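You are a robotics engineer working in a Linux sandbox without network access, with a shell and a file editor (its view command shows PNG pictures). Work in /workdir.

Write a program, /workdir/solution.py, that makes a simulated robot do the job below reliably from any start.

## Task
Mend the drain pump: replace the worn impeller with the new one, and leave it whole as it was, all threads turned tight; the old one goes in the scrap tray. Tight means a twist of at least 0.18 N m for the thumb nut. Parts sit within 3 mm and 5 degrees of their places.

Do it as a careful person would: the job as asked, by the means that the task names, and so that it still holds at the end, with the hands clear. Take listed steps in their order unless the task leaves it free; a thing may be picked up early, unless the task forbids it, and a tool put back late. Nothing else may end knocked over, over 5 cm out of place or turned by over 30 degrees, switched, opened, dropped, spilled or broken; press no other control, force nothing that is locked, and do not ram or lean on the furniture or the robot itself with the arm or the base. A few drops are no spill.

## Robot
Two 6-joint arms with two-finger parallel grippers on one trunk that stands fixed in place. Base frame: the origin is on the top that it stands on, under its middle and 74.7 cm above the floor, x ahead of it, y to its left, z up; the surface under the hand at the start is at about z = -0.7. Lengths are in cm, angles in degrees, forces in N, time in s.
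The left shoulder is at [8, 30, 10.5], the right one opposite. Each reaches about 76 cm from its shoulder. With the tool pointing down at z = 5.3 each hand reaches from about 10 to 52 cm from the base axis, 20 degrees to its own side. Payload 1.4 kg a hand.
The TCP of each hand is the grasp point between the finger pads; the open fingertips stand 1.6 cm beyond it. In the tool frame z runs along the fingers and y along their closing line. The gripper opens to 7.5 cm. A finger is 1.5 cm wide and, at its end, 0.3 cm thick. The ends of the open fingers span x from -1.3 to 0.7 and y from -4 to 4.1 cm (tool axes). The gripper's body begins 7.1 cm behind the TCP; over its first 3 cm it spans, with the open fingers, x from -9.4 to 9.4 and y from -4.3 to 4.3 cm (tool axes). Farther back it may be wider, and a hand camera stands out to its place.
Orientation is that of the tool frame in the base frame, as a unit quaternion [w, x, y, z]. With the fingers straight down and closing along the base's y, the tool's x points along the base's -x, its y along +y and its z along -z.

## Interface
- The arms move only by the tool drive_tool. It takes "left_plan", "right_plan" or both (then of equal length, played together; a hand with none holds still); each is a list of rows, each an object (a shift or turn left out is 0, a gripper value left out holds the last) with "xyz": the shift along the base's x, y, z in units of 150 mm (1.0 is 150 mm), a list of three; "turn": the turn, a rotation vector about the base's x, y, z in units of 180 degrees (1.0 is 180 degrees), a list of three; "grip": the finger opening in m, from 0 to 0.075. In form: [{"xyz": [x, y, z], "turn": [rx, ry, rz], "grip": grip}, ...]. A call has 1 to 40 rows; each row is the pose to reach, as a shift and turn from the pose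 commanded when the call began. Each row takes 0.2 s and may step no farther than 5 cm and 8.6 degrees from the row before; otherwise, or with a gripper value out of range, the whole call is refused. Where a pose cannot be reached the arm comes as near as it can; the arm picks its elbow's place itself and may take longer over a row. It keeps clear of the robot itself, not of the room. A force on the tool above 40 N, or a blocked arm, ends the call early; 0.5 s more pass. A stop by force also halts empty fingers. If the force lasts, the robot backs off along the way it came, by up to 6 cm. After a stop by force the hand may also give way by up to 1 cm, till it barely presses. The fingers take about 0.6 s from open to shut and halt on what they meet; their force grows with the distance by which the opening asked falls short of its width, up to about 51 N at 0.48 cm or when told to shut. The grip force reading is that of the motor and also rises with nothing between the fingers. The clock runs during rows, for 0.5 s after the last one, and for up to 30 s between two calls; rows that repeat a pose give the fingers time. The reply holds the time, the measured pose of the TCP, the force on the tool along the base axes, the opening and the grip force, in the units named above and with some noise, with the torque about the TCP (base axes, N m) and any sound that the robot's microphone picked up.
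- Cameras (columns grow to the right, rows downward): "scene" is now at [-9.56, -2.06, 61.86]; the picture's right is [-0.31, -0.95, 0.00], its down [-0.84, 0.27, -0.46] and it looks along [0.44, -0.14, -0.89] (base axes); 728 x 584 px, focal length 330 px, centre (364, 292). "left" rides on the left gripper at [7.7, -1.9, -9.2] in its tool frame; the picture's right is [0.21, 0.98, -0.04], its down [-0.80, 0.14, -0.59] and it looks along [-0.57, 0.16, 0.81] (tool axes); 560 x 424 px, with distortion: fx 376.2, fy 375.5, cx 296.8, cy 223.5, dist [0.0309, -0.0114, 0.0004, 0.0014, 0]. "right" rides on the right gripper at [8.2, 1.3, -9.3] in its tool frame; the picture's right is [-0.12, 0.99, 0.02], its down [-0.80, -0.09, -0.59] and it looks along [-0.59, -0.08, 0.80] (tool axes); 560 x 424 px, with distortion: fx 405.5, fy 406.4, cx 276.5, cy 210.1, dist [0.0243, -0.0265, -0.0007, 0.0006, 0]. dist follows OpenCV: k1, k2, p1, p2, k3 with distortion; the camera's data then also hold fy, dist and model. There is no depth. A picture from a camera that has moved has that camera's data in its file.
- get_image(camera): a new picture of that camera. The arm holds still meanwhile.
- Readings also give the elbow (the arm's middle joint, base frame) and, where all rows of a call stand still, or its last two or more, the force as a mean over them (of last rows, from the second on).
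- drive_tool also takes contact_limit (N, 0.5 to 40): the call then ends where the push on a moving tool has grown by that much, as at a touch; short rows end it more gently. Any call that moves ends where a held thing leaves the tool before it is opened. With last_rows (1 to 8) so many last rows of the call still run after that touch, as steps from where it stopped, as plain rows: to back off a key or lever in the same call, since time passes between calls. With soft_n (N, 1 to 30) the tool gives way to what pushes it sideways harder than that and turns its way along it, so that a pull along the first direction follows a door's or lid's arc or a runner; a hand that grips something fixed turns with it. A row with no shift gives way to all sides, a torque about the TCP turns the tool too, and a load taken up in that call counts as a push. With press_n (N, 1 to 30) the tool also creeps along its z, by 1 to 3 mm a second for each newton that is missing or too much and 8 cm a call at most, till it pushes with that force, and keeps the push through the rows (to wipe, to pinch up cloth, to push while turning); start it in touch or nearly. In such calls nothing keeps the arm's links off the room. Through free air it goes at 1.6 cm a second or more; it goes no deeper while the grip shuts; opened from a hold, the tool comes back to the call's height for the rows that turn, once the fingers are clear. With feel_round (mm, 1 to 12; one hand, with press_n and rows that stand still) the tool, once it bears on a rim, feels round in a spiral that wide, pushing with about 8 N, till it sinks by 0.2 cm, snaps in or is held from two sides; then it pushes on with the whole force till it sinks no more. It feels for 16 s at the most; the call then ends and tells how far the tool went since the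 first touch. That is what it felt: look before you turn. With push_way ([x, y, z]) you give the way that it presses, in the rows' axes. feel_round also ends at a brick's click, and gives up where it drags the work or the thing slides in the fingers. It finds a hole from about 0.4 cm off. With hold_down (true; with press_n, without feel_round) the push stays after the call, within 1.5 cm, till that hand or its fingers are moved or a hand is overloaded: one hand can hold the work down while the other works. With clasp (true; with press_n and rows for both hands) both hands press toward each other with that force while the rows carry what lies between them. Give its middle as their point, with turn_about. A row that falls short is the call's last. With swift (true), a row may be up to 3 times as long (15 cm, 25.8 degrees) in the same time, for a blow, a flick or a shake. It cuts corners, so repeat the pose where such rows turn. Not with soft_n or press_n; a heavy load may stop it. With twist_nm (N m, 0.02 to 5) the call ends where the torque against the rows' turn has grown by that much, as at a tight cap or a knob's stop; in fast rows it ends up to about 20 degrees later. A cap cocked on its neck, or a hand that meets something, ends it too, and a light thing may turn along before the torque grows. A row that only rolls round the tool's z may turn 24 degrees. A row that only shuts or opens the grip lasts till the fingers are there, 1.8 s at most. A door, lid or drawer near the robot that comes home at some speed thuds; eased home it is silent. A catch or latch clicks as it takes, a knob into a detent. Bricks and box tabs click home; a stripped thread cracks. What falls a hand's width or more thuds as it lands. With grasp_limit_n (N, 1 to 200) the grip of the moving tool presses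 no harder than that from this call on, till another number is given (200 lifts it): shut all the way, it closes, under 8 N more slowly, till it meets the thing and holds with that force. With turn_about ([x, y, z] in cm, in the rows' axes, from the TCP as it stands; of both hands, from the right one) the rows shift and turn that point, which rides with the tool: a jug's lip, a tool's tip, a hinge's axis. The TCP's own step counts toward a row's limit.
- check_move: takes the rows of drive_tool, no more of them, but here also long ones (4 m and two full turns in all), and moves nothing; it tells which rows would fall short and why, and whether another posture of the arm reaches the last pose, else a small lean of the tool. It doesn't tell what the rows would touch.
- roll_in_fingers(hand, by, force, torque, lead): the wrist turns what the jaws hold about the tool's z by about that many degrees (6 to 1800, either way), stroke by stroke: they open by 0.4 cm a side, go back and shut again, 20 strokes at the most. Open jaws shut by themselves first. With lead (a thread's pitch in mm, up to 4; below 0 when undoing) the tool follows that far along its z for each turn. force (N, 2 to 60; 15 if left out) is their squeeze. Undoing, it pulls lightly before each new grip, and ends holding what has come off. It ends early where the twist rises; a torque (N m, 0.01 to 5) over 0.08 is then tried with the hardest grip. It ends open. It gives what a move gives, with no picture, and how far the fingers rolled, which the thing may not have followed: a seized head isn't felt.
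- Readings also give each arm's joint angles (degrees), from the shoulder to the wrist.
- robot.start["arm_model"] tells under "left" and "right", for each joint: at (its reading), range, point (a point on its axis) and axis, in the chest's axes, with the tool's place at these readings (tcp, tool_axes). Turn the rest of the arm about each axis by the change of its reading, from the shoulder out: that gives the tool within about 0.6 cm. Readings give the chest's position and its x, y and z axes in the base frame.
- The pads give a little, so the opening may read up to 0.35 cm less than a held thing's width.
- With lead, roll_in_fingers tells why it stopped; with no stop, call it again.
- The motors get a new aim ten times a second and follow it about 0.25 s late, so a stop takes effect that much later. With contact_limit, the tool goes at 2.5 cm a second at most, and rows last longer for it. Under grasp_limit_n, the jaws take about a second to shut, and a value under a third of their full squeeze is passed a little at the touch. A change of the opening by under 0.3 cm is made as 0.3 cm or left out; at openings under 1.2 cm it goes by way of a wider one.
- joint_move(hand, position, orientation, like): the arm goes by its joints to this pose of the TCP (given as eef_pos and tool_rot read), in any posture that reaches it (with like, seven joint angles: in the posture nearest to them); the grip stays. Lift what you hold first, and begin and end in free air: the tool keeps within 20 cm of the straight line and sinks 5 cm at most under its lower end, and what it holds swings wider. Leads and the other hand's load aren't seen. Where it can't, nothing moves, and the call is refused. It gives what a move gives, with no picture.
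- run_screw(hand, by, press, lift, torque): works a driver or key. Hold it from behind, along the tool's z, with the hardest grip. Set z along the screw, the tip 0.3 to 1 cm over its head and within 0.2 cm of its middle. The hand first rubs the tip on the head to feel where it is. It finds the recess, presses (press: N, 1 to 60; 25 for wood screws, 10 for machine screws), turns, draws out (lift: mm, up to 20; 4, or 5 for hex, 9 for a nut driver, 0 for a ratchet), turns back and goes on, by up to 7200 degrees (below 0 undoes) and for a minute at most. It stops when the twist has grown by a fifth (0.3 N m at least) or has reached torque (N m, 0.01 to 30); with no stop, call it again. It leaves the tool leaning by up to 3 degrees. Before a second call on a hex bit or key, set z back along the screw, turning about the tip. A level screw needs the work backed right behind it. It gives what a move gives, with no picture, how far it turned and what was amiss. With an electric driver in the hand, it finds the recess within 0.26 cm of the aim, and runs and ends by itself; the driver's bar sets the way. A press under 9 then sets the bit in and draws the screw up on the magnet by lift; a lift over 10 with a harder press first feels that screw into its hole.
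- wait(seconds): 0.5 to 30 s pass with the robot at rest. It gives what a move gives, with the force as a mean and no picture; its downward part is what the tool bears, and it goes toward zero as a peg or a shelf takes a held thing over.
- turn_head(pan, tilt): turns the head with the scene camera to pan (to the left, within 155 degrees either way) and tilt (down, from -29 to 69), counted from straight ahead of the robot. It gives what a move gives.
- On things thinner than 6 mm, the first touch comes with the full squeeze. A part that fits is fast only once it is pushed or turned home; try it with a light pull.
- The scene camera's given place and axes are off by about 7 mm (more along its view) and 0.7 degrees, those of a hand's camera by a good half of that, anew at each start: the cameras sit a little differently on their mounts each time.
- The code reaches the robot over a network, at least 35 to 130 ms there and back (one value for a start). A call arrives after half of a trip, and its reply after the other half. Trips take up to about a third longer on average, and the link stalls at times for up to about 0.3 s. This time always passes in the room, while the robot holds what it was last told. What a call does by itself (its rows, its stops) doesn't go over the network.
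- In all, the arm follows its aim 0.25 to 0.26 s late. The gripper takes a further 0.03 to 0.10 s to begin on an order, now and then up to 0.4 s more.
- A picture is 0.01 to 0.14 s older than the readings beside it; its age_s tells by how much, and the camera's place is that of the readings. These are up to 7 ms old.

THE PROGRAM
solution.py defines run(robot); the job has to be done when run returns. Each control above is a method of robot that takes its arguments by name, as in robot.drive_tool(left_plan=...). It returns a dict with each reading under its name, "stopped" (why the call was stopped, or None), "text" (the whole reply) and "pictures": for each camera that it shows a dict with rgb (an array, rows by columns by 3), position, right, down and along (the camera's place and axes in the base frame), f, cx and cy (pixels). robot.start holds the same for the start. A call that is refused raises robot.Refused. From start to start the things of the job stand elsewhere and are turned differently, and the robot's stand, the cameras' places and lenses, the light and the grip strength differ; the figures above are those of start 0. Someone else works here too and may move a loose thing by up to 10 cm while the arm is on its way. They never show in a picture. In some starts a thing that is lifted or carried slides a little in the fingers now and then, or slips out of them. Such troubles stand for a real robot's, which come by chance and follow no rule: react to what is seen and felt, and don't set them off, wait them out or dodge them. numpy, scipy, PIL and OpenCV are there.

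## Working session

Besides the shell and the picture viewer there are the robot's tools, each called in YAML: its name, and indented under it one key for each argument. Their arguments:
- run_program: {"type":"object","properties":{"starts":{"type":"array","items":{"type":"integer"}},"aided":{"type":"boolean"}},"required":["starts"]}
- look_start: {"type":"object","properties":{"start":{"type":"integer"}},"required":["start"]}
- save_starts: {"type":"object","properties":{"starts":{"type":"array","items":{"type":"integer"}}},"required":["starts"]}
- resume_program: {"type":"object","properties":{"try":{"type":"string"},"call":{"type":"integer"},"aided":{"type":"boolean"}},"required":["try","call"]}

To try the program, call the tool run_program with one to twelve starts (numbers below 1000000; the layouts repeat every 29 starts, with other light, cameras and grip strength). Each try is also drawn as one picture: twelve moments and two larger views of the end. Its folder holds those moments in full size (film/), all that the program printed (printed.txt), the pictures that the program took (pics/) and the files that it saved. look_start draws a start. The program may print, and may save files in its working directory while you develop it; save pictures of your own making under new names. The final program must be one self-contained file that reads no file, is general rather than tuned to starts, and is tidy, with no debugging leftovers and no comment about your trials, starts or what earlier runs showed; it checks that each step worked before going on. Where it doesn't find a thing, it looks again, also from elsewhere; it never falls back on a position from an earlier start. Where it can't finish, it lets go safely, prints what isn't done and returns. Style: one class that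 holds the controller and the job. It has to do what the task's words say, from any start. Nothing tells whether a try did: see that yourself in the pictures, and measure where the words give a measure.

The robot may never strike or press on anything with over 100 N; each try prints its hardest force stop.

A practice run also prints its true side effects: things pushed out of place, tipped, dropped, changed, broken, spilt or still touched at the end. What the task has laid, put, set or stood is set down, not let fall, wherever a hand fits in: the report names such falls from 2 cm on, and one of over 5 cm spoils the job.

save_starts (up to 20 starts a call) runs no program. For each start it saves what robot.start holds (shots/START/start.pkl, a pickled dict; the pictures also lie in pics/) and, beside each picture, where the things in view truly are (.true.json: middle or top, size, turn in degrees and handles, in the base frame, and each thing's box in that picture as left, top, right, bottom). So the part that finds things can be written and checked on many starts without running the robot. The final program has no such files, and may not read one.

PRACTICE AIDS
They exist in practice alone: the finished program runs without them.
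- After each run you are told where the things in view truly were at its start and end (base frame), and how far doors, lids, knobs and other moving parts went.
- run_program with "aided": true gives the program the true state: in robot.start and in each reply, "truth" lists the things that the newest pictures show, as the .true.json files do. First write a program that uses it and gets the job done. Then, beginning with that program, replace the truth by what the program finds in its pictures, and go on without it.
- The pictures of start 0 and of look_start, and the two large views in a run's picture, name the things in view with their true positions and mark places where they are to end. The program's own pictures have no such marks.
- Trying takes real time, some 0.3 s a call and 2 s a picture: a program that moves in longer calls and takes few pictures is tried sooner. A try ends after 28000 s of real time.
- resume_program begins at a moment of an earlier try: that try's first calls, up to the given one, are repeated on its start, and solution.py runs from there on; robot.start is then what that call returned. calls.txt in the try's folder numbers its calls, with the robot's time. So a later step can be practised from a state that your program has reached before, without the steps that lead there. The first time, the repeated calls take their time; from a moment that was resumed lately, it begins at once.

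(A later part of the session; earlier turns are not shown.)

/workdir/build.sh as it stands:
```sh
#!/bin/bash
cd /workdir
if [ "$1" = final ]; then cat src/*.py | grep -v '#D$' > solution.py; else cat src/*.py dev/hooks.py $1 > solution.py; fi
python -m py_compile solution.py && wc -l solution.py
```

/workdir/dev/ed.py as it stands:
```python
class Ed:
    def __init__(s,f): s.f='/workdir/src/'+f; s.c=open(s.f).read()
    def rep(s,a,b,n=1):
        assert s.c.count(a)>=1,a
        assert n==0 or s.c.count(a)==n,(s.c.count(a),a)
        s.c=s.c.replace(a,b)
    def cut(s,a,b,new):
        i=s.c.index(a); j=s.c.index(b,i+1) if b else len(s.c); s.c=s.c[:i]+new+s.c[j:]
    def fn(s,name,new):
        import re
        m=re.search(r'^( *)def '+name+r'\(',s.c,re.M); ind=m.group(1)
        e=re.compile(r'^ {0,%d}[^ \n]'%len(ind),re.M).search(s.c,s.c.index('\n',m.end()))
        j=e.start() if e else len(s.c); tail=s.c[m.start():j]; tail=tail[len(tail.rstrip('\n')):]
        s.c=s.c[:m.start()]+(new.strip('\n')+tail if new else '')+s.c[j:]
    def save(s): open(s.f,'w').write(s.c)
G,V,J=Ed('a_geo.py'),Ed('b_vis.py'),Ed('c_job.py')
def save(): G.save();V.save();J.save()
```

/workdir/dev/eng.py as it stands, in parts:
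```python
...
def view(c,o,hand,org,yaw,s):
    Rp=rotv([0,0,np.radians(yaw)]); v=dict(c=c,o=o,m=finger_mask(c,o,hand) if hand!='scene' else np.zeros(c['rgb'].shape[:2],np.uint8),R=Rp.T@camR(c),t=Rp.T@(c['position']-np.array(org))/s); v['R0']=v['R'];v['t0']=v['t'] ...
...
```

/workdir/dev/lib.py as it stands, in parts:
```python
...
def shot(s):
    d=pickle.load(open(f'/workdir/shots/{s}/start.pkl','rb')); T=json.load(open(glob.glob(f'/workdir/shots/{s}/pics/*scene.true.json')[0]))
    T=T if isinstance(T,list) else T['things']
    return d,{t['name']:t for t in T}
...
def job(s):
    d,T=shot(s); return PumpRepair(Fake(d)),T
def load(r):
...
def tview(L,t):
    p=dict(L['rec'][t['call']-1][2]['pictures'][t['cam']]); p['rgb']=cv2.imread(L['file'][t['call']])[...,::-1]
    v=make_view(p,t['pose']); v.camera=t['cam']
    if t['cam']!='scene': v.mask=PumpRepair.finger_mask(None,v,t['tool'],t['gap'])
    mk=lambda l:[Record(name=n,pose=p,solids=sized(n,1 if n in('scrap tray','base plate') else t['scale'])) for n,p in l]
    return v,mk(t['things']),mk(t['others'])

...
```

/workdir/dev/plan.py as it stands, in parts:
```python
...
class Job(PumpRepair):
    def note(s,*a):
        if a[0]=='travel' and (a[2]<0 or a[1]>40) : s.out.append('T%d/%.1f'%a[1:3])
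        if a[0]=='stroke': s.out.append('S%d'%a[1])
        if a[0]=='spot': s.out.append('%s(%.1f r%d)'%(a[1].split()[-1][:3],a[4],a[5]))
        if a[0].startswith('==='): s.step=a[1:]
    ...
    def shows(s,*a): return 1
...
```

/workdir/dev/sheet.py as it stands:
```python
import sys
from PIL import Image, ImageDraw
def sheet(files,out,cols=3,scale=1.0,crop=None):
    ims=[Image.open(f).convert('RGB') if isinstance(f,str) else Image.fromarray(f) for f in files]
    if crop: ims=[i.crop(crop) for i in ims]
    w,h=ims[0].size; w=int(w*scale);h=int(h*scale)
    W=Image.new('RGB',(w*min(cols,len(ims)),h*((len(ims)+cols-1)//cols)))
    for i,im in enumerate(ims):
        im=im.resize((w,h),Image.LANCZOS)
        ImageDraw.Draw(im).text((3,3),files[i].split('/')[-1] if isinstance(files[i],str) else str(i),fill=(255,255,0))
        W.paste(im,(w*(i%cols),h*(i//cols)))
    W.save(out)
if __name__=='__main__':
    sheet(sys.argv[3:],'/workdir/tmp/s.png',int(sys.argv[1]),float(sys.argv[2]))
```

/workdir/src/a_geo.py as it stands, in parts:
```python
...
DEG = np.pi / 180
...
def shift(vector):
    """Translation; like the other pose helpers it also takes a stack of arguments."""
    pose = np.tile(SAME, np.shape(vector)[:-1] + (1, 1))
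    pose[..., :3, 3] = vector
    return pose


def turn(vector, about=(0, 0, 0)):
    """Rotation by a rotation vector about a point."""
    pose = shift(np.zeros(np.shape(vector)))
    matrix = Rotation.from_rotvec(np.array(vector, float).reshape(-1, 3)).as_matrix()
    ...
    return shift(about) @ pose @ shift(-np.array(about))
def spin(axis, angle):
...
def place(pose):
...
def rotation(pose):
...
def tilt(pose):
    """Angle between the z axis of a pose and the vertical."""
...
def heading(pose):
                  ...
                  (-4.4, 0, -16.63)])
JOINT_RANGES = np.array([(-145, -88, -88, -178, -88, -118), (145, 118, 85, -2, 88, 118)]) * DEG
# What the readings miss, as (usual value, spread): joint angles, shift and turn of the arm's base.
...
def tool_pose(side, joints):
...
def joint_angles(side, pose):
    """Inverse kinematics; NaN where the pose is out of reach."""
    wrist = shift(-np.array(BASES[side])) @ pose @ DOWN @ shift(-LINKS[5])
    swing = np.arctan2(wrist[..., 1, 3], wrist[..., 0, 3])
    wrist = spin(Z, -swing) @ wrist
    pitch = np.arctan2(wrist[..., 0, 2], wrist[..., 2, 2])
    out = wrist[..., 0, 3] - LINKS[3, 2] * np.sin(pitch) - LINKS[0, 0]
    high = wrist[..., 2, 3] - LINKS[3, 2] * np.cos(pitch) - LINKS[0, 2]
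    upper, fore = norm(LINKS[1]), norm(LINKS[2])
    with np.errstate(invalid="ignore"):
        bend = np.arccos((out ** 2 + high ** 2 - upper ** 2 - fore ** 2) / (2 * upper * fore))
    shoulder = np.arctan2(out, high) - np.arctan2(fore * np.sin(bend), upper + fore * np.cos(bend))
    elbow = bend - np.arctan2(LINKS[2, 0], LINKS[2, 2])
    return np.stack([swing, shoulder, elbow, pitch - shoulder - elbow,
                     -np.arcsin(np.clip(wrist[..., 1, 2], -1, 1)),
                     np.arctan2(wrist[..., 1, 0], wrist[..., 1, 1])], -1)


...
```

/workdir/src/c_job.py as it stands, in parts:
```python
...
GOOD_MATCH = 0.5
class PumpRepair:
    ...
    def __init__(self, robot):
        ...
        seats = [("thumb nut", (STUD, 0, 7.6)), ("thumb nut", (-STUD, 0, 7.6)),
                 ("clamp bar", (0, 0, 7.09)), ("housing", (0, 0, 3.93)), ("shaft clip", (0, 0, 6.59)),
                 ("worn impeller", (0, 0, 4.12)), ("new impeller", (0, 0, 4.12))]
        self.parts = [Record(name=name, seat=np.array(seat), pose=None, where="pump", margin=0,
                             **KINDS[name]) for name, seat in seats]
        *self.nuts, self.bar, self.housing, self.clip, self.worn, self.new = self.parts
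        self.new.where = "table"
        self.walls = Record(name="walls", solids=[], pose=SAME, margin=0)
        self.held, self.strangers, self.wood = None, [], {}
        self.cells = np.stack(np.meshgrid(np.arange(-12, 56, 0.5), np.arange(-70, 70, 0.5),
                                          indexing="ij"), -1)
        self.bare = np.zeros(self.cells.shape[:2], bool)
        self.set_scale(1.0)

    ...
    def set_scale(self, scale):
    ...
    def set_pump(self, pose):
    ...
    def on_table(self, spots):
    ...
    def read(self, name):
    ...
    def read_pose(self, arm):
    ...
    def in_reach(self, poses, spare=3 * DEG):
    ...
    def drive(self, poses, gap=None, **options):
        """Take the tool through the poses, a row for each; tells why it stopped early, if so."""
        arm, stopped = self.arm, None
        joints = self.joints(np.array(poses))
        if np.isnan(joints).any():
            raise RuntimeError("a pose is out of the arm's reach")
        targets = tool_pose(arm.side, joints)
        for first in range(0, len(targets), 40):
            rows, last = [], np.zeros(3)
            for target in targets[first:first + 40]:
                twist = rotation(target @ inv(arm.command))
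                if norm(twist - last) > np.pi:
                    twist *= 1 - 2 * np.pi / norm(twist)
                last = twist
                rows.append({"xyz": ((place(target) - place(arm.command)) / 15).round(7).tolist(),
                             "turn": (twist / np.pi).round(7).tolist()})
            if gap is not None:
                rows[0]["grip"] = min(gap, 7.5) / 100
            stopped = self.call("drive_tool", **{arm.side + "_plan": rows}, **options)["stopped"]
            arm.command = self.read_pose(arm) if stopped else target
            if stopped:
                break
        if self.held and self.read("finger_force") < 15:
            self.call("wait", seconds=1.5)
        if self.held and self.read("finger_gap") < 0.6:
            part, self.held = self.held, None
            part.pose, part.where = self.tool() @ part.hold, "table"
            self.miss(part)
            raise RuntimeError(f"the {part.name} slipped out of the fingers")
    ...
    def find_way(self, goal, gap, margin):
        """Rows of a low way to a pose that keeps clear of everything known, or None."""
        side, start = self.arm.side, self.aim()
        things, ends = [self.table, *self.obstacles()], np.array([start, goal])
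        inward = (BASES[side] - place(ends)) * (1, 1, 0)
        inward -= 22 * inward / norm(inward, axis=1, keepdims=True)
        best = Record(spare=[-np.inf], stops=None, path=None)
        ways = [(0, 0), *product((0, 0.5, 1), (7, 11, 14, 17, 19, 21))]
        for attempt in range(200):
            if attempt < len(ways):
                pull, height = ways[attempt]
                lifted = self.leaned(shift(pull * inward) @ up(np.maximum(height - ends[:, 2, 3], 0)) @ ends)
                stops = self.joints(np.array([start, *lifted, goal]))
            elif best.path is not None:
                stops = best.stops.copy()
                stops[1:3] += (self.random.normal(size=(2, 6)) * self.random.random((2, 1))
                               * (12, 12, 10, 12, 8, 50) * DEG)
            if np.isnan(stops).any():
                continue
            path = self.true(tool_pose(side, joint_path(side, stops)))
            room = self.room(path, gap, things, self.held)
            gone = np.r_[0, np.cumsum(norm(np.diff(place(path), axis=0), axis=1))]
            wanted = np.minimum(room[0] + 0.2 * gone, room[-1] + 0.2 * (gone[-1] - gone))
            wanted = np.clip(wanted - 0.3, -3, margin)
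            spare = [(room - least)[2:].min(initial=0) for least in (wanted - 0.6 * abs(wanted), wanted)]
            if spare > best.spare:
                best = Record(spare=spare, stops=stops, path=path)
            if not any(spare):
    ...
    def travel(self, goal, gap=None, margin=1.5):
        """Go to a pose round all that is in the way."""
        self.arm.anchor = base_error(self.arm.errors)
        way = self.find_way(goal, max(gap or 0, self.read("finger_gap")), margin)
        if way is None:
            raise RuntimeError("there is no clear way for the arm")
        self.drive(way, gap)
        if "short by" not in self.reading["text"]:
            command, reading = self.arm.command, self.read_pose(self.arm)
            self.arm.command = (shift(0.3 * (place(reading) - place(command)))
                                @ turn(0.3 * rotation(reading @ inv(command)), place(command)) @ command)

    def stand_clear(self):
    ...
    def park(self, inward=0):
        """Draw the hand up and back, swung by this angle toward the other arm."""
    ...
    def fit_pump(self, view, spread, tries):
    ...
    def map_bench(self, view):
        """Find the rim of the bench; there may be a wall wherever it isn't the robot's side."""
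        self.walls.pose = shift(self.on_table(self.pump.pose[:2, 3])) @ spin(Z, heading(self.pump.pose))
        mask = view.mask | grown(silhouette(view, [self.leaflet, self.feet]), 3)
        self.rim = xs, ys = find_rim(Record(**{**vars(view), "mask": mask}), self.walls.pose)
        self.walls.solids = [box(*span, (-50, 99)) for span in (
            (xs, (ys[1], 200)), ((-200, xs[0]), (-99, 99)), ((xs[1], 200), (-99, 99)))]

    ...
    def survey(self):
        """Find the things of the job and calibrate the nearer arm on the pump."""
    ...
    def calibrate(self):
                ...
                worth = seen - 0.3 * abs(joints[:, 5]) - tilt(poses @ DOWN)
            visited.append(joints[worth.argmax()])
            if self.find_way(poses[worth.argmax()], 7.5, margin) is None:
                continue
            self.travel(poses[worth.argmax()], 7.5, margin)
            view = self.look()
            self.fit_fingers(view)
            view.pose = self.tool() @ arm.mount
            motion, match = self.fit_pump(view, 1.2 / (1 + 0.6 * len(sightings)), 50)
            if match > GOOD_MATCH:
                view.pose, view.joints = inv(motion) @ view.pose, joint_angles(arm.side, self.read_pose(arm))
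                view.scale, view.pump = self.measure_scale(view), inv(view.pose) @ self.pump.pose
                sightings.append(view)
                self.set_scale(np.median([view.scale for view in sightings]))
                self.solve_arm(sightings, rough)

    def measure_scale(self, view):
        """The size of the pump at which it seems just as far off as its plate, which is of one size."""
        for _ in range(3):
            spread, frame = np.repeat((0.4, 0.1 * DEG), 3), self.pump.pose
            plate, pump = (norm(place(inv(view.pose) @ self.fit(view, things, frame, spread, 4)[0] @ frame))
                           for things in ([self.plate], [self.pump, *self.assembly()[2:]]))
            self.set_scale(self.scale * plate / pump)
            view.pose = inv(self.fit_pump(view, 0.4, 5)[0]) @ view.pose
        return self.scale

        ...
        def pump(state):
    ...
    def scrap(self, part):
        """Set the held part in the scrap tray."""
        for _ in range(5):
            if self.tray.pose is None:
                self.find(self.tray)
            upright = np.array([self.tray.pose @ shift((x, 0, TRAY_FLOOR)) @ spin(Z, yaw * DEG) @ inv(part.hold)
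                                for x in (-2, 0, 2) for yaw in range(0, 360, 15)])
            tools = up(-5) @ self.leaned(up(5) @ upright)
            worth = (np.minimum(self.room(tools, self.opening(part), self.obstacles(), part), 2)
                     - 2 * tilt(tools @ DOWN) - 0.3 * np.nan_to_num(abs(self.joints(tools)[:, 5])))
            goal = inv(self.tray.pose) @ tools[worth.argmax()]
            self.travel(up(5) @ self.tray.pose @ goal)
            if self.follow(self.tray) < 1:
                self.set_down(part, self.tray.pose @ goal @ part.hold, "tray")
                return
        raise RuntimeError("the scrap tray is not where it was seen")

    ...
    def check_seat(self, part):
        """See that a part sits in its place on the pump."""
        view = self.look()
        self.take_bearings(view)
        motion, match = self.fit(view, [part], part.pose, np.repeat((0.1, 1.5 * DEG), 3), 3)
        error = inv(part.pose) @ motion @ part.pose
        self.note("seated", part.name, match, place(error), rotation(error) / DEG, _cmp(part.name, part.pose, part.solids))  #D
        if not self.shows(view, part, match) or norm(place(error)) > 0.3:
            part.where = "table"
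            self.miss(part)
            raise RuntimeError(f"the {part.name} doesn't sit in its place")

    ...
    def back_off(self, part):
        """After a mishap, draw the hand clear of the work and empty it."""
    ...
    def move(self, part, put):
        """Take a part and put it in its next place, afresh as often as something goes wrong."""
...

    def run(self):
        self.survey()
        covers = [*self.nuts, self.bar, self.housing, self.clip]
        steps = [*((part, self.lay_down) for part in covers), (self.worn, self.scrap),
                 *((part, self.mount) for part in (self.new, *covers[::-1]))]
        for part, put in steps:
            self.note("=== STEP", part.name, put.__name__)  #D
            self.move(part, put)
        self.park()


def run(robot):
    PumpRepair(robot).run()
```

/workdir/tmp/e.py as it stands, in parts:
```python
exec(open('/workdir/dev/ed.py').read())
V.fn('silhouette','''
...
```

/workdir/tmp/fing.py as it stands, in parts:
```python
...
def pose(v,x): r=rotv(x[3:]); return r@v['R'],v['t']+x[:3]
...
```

```bash
cd /workdir && python tmp/c2.py | grep -A3 "^022" | head -50; grep -B6 -m1 "short by" runs/021_start28/out.txt | cut -c1-200;  cat > tmp/c3.py <<'E'
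exec(open('dev/lib.py').read())
L=load('021_start28')
for n in range(186,196):
    c,k,r=L['rec'][n-1]
    if c!='drive_tool': continue
    p=k['right_plan']; print(n,len(p),np.array(p[-1]['xyz'])*15,np.array(p[-1]['turn'])*180,r['right_eef_pos'],r['right_joint angles'])
E
python tmp/c3.py
```

```text
022_start6 139 20  row 19 (row 19: the arm would meet the robot's body; short by 2.0 cm and 3.0 degrees)
      139 [1.19 2.75 2.08] [ 4.58 -2.33 -0.36]
022_start6 142 31  row 23 (row 23: joint 4 at its end (1 is at the shoulder); short by 0.4 cm and 4.0 degrees)
      142 [-5.69 -3.13  8.37] [-8.47 -2.6  41.68]
022_start6 145 18  row 2 (row 2: joint 4 at its end (1 is at the shoulder); short by 3.2 cm and 0.0 degrees)
      145 [ 14.75 -23.61  10.04] [  0.65  -9.84 -59.38]
022_start6 148 19  row 1 (row 1: joint 4 at its end (1 is at the shoulder); short by 0.9 cm and 2.0 degrees)
      148 [ 14.47 -14.67   8.3 ] [ -10.16  -18.12 -143.13]
022_start6 151 23  row 2 (row 2: joint 4 at its end (1 is at the shoulder); short by 2.0 cm and 8.0 degrees)
      151 [ 13.51 -29.55  13.51] [-18.89  -2.06 -46.92]
022_start6 154 17  row 1 (row 1: joint 4 at its end (1 is at the shoulder); short by 1.8 cm and 0.0 degrees)
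      154 [-5.47 -7.89 10.39] [-11.09  -3.88 -33.86]
022_start6 157 26  row 1 (row 1: joint 4 at its end (1 is at the shoulder); short by 1.5 cm and 0.0 degrees)
      157 [13.54  5.91  8.79] [  23.98    7.12 -162.14]
022_start6 160 31  row 7 (row 7: joint 4 at its end (1 is at the shoulder); short by 0.7 cm and 3.0 degrees)
      160 [ 24.67 -26.28  22.05] [   1.29   12.98 -106.92]
022_start6 165 9  row 1 (row 1: joint 4 at its end (1 is at the shoulder); short by 1.1 cm and 0.0 degrees)
      165 [ 22.84 -26.97  15.34] [  7.86   8.76 -65.25]
022_start6 168 15  row 2 (row 2: joint 4 at its end (1 is at the shoulder); short by 3.3 cm and 3.0 degrees)
      168 [  9.6  -20.57  15.89] [ 11.96   8.23 -78.92]
      169 [  9.59 -20.56  15.89] [ 11.96   8.23 -78.92]
      170 [  9.59 -20.56  15.89] [ 11.96   8.23 -78.92]
022_start6 173 14  row 1 (row 1: joint 4 at its end (1 is at the shoulder); short by 1.3 cm and 1.0 degrees)
      173 [-4.52  0.49 19.76] [  38.01   11.88 -116.19]
022_start6 176 18  row 2 (row 2: joint 4 at its end (1 is at the shoulder); short by 3.0 cm and 1.0 degrees)
      176 [ 17.41 -23.1   22.24] [ 15.32   4.28 -56.84]
022_start6 179 14  row 1 (row 1: joint 4 at its end (1 is at the shoulder); short by 1.4 cm and 0.0 degrees)
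      179 [16.73 13.   21.28] [ 40.21  -1.55 -82.01]
022_start6 182 23  row 2 (row 2: joint 4 at its end (1 is at the shoulder); short by 1.1 cm and 3.0 degrees)
      182 [ 23.36 -22.12  24.18] [ 23.44   4.86 -60.76]
022_start6 185 6  row 1 (row 1: joint 4 at its end (1 is at the shoulder); short by 1.1 cm and 0.0 degrees)
      185 [ 19.42 -25.99  19.95] [ 15.19   6.78 -41.53]
022_start6 188 29  row 2 (row 2: joint 4 at its end (1 is at the shoulder); short by 3.1 cm and 2.0 degrees)
      188 [35.54 18.11 18.97] [ 30.92 -32.57  12.88]
022_start6 191 38  row 2 (row 2: joint 4 at its end (1 is at the shoulder); short by 1.8 cm and 5.0 degrees)
      191 [ 13.96 -23.7   26.95] [ 13.54  10.54 -41.41]
022_start6 194 5  row 2 (row 2: joint 4 at its end (1 is at the shoulder); short by 1.8 cm and 7.0 degrees)
      194 [ 20.23 -23.26  27.28] [ 13.85  13.05 -67.48]
022_start6 197 27  row 1 (row 1: joint 4 at its end (1 is at the shoulder); short by 1.7 cm and 1.0 degrees)
      197 [14.83 -7.01 22.06] [ 20.98 -23.5   57.88]
022_start6 200 26  row 1 (row 1: joint 4 at its end (1 is at the shoulder); short by 1.0 cm and 1.0 degrees)
      200 [13.88 -7.53 23.17] [ 53.41   7.69 -79.34]
022_start6 203 16  row 15 (row 15: joint 4 at its end (1 is at the shoulder); short by 0.8 cm and 6.0 degrees)
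      203 [12.72 -8.3  23.41] [ 30.1  -44.78 -68.11]
022_start6 206 11  row 2 (row 2: joint 4 at its end (1 is at the shoulder); short by 3.5 cm and 1.0 degrees)
      206 [21.71  3.56 21.89] [ 23.17 -52.78 -61.8 ]
      207 [21.76  3.53 21.91] [ 23.19 -52.81 -61.96]
      208 [21.76  3.53 21.91] [ 23.19 -52.81 -61.96]
022_start6 211 20  row 1 (row 1: joint 4 at its end (1 is at the shoulder); short by 1.5 cm and 0.0 degrees)
      211 [ 3.6  10.45 23.11] [  60.39   -0.49 -143.33]
[192 t322.6]    fit new impeller right 0.67 199 d [-0.42  0.01 -0.1 ] [  0.11  -0.27 -10.53] at [10.48 12.81  0.97] err [-0.12  0.11  0.17] yaw 37.2/33.0 tilt 0.3/0
[192 t322.6]    fit new impeller right 0.61 196 d [-0.42  0.02 -0.1 ] [ 0.03 -0.25 -8.58] at [10.48 12.82  0.98] err [-0.12  0.12  0.18] yaw 54.2/33.0 tilt 0.2/0
[192 t322.6]    fit new impeller right 0.60 198 d [-0.42  0.02 -0.1 ] [ 0.03 -0.21 -1.09] at [10.49 12.82  0.98] err [-0.11  0.12  0.18] yaw 76.7/33.0 tilt 0.2/0
[192 t322.6]    fit new impeller right 0.61 198 d [-0.41  0.01 -0.08] [ 0.03 -0.22 -6.91] at [10.49 12.81  1.  ] err [-0.11  0.11  0.2 ] yaw 85.9/33.0 tilt 0.2/0
[192 t322.6]    fit new impeller right 0.68 200 d [-0.42  0.01 -0.09] [ 0.12 -0.26 11.43] at [10.48 12.81  0.99] err [-0.12  0.11  0.19] yaw 119.2/33.0 tilt 0.3/0
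[192 t322.6] follow new impeller 0.68 0.50 [-0.42  0.01  0.  ] at [10.48 12.81  0.99] err [-0.12  0.11  0.19] yaw 119.2/33.0 tilt 0.3/0
[193 t325.7]   !! drive_tool ['right hand out of reach, approached as far as the arm can: row 11 (row 11: joint 6 at its end (1 is at the shoulder); short by 0.3 cm and 6.0 degrees)']
188 15 [-2.12 -0.26  2.13] [   1.15    4.45 -107.74] [7.37, 12.81, 9.2] [84.4, 40.8, 0.0, 56.3, 78.6, 89.9, 39.5]
191 15 [ 2.74  0.25 -1.97] [ -0.63  -4.33 105.48] [10.43, 13.12, 7.32] [88.6, 40.9, 0.0, 60.3, 76.7, 88.4, -61.0]
193 15 [-0.33  0.34 -1.99] [ 2.49 -3.45 86.53] [9.78, 13.28, 5.76] [89.6, 31.1, 0.0, 80.1, 67.2, 88.6, -117.1]
194 5 [ 0.11  0.2  -2.17] [ 1.26 -0.85 29.96] [9.73, 13.24, 5.69] [89.7, 31.1, 0.0, 80.3, 67.2, 88.6, -117.0]
195 5 [ 0.16  0.24 -2.11] [ 0.93 -1.1  29.84] [9.7, 13.29, 5.71] [89.7, 31.1, 0.0, 80.3, 67.0, 88.6, -117.1]
```

```bash
cd /workdir
cat > tmp/c4.py <<'E'
exec(open('dev/lib.py').read())
for s in range(40):
    d,T=shot(s); t=T['clamp bar']; p=shift(t['centre'])@spin(Z,t['yaw']*DEG); print(s,int(t['yaw']),place(inv(p))[:2].round(),end=' | ')
print()
j,_=job(0)
for r in ['022_start5','022_start1','022_start2','022_start4','022_start7','022_start8','022_start13','022_start17','022_start28']:
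    L=load(r); j.set_scale(L['scale']); out=[]
    calls=sorted({t['call'] for t in L['tr'] if t['cam']!='scene'})[:4]
    for c in calls:
        t=[t for t in L['tr'] if t['call']==c and t['things'][0][0]=='pump'][-1]; v,th,ot=tview(L,t); m=[]
        for f in (0,np.pi):
            j.set_pump(th[0].pose@spin(Z,f)); m.append(round(j.fit_pump(v,.3,3)[1],2))
        out.append(m)
    print(r,np.array(out).tolist())
E
python tmp/c4.py
```

```text
0 -97 [ -3. -19.] | 1 -85 [-16. -20.] | 2 -86 [-10. -14.] | 3 -88 [ 14. -20.] | 4 -83 [-13. -18.] | 5 -49 [-45.   1.] | 6 -79 [-15. -18.] | 7 -98 [ 12. -15.] | 8 -89 [-15. -18.] | 9 -96 [-12. -16.] | 10 -84 [-36. -19.] | 11 -101 [ 16. -19.] | 12 -76 [-17. -18.] | 13 -80 [-13. -18.] | 14 -93 [ 18. -18.] | 15 -91 [ 17. -14.] | 16 -84 [-24. -18.] | 17 -98 [-14. -20.] | 18 -91 [ 12. -18.] | 19 -81 [-13. -19.] | 20 -91 [ 19. -19.] | 21 -91 [-10. -16.] | 22 -95 [-16. -19.] | 23 -94 [-16. -20.] | 24 -104 [ 18. -15.] | 25 -85 [ -8. -17.] | 26 -88 [  9. -15.] | 27 -95 [ 17. -16.] | 28 -82 [ -8. -14.] | 29 -97 [ -3. -19.] | 30 -85 [-16. -20.] | 31 -86 [-10. -14.] | 32 -88 [ 14. -20.] | 33 -83 [-13. -18.] | 34 -49 [-45.   1.] | 35 -79 [-15. -18.] | 36 -98 [ 12. -15.] | 37 -89 [-15. -18.] | 38 -96 [-12. -16.] | 39 -84 [-36. -19.] | 
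022_start5 [[0.71, 0.83], [0.58, 0.66], [0.72, 0.77], [0.76, 0.78]]
022_start1 [[0.78, 0.68], [0.7, 0.64], [0.69, 0.63], [0.63, 0.63]]
022_start2 [[0.74, 0.59], [0.76, 0.68], [0.68, 0.62], [0.64, 0.58]]
022_start4 [[0.79, 0.71], [0.73, 0.67], [0.69, 0.64], [0.8, 0.72]]
022_start7 [[0.82, 0.65], [0.67, 0.62], [0.74, 0.68], [0.72, 0.66]]
022_start8 [[0.82, 0.72], [0.76, 0.67], [0.79, 0.72], [0.69, 0.65]]
022_start13 [[0.82, 0.75], [0.75, 0.71], [0.79, 0.67], [0.76, 0.69]]
022_start17 [[0.75, 0.68], [0.7, 0.66], [0.74, 0.61], [0.76, 0.69]]
022_start28 [[0.78, 0.65], [0.77, 0.71], [0.68, 0.62], [0.72, 0.61]]
```

```bash
cd /workdir && cp -r src src_022 && cat > tmp/e1.py <<'E'
exec(open('dev/ed.py').read())
G.rep('(-145, -88, -88, -178, -88, -118)','(-145, -88, -66, -178, -88, -118)')
G.rep('"""Inverse kinematics; NaN where the pose is out of reach."""','"""Inverse kinematics; a pose that is out of reach gives angles beyond their ranges."""')
G.rep('''    with np.errstate(invalid="ignore"):
        bend = np.arccos((out ** 2 + high ** 2 - upper ** 2 - fore ** 2) / (2 * upper * fore))
''','''    bend = np.arccos(np.clip((out ** 2 + high ** 2 - upper ** 2 - fore ** 2) / (2 * upper * fore), -1, 1))
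''')
J.rep('''        arm, stopped = self.arm, None
        joints = self.joints(np.array(poses))
        if np.isnan(joints).any():
            raise RuntimeError("a pose is out of the arm's reach")
        targets = tool_pose(arm.side, joints)
''','''        arm, poses = self.arm, np.array(poses)
        if not self.in_reach(poses, -8 * DEG).all():
            raise RuntimeError("a pose is out of the arm's reach")
        targets = tool_pose(arm.side, self.joints(poses))
''')
J.rep('''            arm.command = self.read_pose(arm) if stopped else target
''','''            arm.command = self.read_pose(arm) if stopped or "short by" in self.reading["text"] else target
''')
J.rep('''            elif best.path is not None:
''','''            else:
''')
J.rep('''            if np.isnan(stops).any():
                continue
''','''            stops[1:3] = np.clip(stops[1:3], JOINT_RANGES[0] + 3 * DEG, JOINT_RANGES[1] - 3 * DEG)
''')
J.rep('''        best = Record(spare=[-np.inf], stops=None, path=None)
''','''        best = Record(spare=[])
''')
J.rep('''        if "short by" not in self.reading["text"]:
            command, reading = self.arm.command, self.read_pose(self.arm)
            self.arm.command = (shift(0.3 * (place(reading) - place(command)))
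                                @ turn(0.3 * rotation(reading @ inv(command)), place(command)) @ command)
''','''        command, reading = self.arm.command, self.read_pose(self.arm)
        self.arm.command = (shift(0.3 * (place(reading) - place(command)))
                            @ turn(0.3 * rotation(reading @ inv(command)), place(command)) @ command)
''')
J.rep('0.3 * np.nan_to_num(abs(self.joints(tools)[:, 5])))','0.3 * abs(self.joints(tools)[:, 5]))')
J.rep('''        self.walls.pose = shift(self.on_table(self.pump.pose[:2, 3])) @ spin(Z, heading(self.pump.pose))
''','''        across = heading(self.pump.pose) % np.pi - np.pi
        self.walls.pose = shift(self.on_table(self.pump.pose[:2, 3])) @ spin(Z, across)
''')
J.rep('''            motion, match = self.fit_pump(view, 1.2 / (1 + 0.6 * len(sightings)), 50)
            if match > GOOD_MATCH:
                view.pose, view.joints = inv(motion) @ view.pose, joint_angles(arm.side, self.read_pose(arm))
''','''            if not sightings:
                rough = self.face_pump(view)
            motion, match = self.fit_pump(view, 1.2 / (1 + 0.6 * len(sightings)), 50)
            if match > GOOD_MATCH:
                view.pose, view.joints = inv(motion) @ view.pose, joint_angles(arm.side, self.read_pose(arm))
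''')
J.rep('''    def measure_scale(self, view):''','''    def face_pump(self, view):
        """Settle which way round the pump stands; from afar both ways look much alike."""
        def match(pose):
            self.set_pump(pose)
            return self.fit_pump(view, 1.2, 50)[1]

        self.set_pump(max(self.pump.pose @ spin(Z, np.array([0, np.pi])), key=match))
        return self.pump.pose

    def measure_scale(self, view):''')
J.rep('''        if not self.shows(view, part, match) or norm(place(error)) > 0.3:''','''        askew = max(tilt(error), abs(heading(error)) * (part.fold == 1))
        if not self.shows(view, part, match) or norm(place(error)) > 0.3 or askew > 5 * DEG:''')
J.cut('    def run(self):','def run(robot)','''    def withdraw(self):
        """Empty the hand and draw it clear of the work, as far as that can be done."""
        for _ in range(3):
            try:
                if self.part:
                    self.back_off(self.part)
                return self.park()
            except RuntimeError as mishap:
                print(f"Mishap: {mishap}.")

    def run(self):
        covers = [*self.nuts, self.bar, self.housing, self.clip]
        steps = [*((part, self.lay_down, "taken off") for part in covers),
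                 (self.worn, self.scrap, "scrapped"),
                 *((part, self.mount, "fitted") for part in (self.new, *covers[::-1]))]
        try:
            self.survey()
            while steps:
                self.part, put, _ = steps[0]
                self.note("=== STEP", self.part.name, put.__name__)  #D
                self.move(self.part, put)
                steps.pop(0)
            print("The pump is mended.")
        except RuntimeError as failure:
            print(f"Stopped because {failure}. Not done:",
                  ", ".join(f"{part.name} {deed}" for part, _, deed in steps))
        self.withdraw()


''')
J.rep("self.held, self.strangers, self.wood = None, [], {}","self.part, self.held, self.strangers, self.wood = None, None, [], {}")
save()
E
python tmp/e1.py && bash build.sh && grep -h "seated" runs/022_*/out.txt | sed 's/ at .*//' | awk '{$1="";$2="";print}' | sort | awk 'NR%4==0' && timeout 550 python dev/plan.py 0 2 5 12 24
```

```text
1580 solution.py
  seated clamp bar 0.83 [0.03 0.02 0.08] [ 0.41 -0.56 0.45]
  seated clamp bar 0.86 [0.05 0. 0.11] [ 0.34 -0.72 0.1 ]
  seated housing 0.73 [ 0.02 -0.01 -0.02] [-0.03 -0.4 -0.17]
  seated housing 0.82 [-0.01 0.01 0.01] [ 0.07 0.08 -0. ]
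  seated housing 0.86 [-0.04 -0. 0.04] [0.13 0.3 0.23]
  seated new impeller 0.71 [-0.04 -0.01 0.03] [-0.03 -0.02 0.83]
  seated new impeller 0.76 [-0.07 0. -0.11] [ 0.2 -0.12 0.2 ]
  seated new impeller 0.79 [ 0.03 -0.02 -0.01] [ 0.02 -0.21 1.35]
  seated shaft clip 0.83 [-0. 0.01 0.02] [ 0.6 -0.34 0. ]
  seated shaft clip 0.87 [-0. 0. 0.01] [0.48 0.64 0. ]
  seated shaft clip 0.89 [-0. 0.01 0.01] [ 0.81 0.45 -0. ]
  seated thumb nut 0.78 [ 0.01 0.03 -0.04] [-0.58 -0.06 0.01]
  seated thumb nut 0.79 [ 0.01 0.04 -0.04] [-0.97 0.47 -0.03]
  seated thumb nut 0.79 [-0.07 0.01 -0.04] [-0.92 -0.7 -0.01]
  seated thumb nut 0.81 [ 0. 0.06 -0.07] [-0.32 -1.57 0.01]
  seated thumb nut 0.84 [ 0.02 0.04 -0.04] [ 0.63 -1.26 0.03]
The pump is mended.
2 r 572s cpu10 leaf1.2 | S252 nut(2.9 r35) S244 nut(2.5 r38) bar(2.6 r21) hou(2.3 r18) cli(2.5 r35)
The pump is mended.
5 r 533s cpu9  | S244 nut(2.8 r21) S248 nut(3.7 r34) bar(3.6 r33) hou(5.0 r21) cli(2.4 r37)
The pump is mended.
12 r 546s cpu9  | S248 nut(2.6 r28) S244 nut(3.7 r34) bar(2.5 r24) hou(2.2 r20) cli(2.6 r32)
The pump is mended.
24 l 538s cpu8 idle0.3 | S244 nut(2.7 r23) S252 nut(3.6 r29) bar(3.1 r24) hou(2.4 r31) cli(2.5 r35)
```

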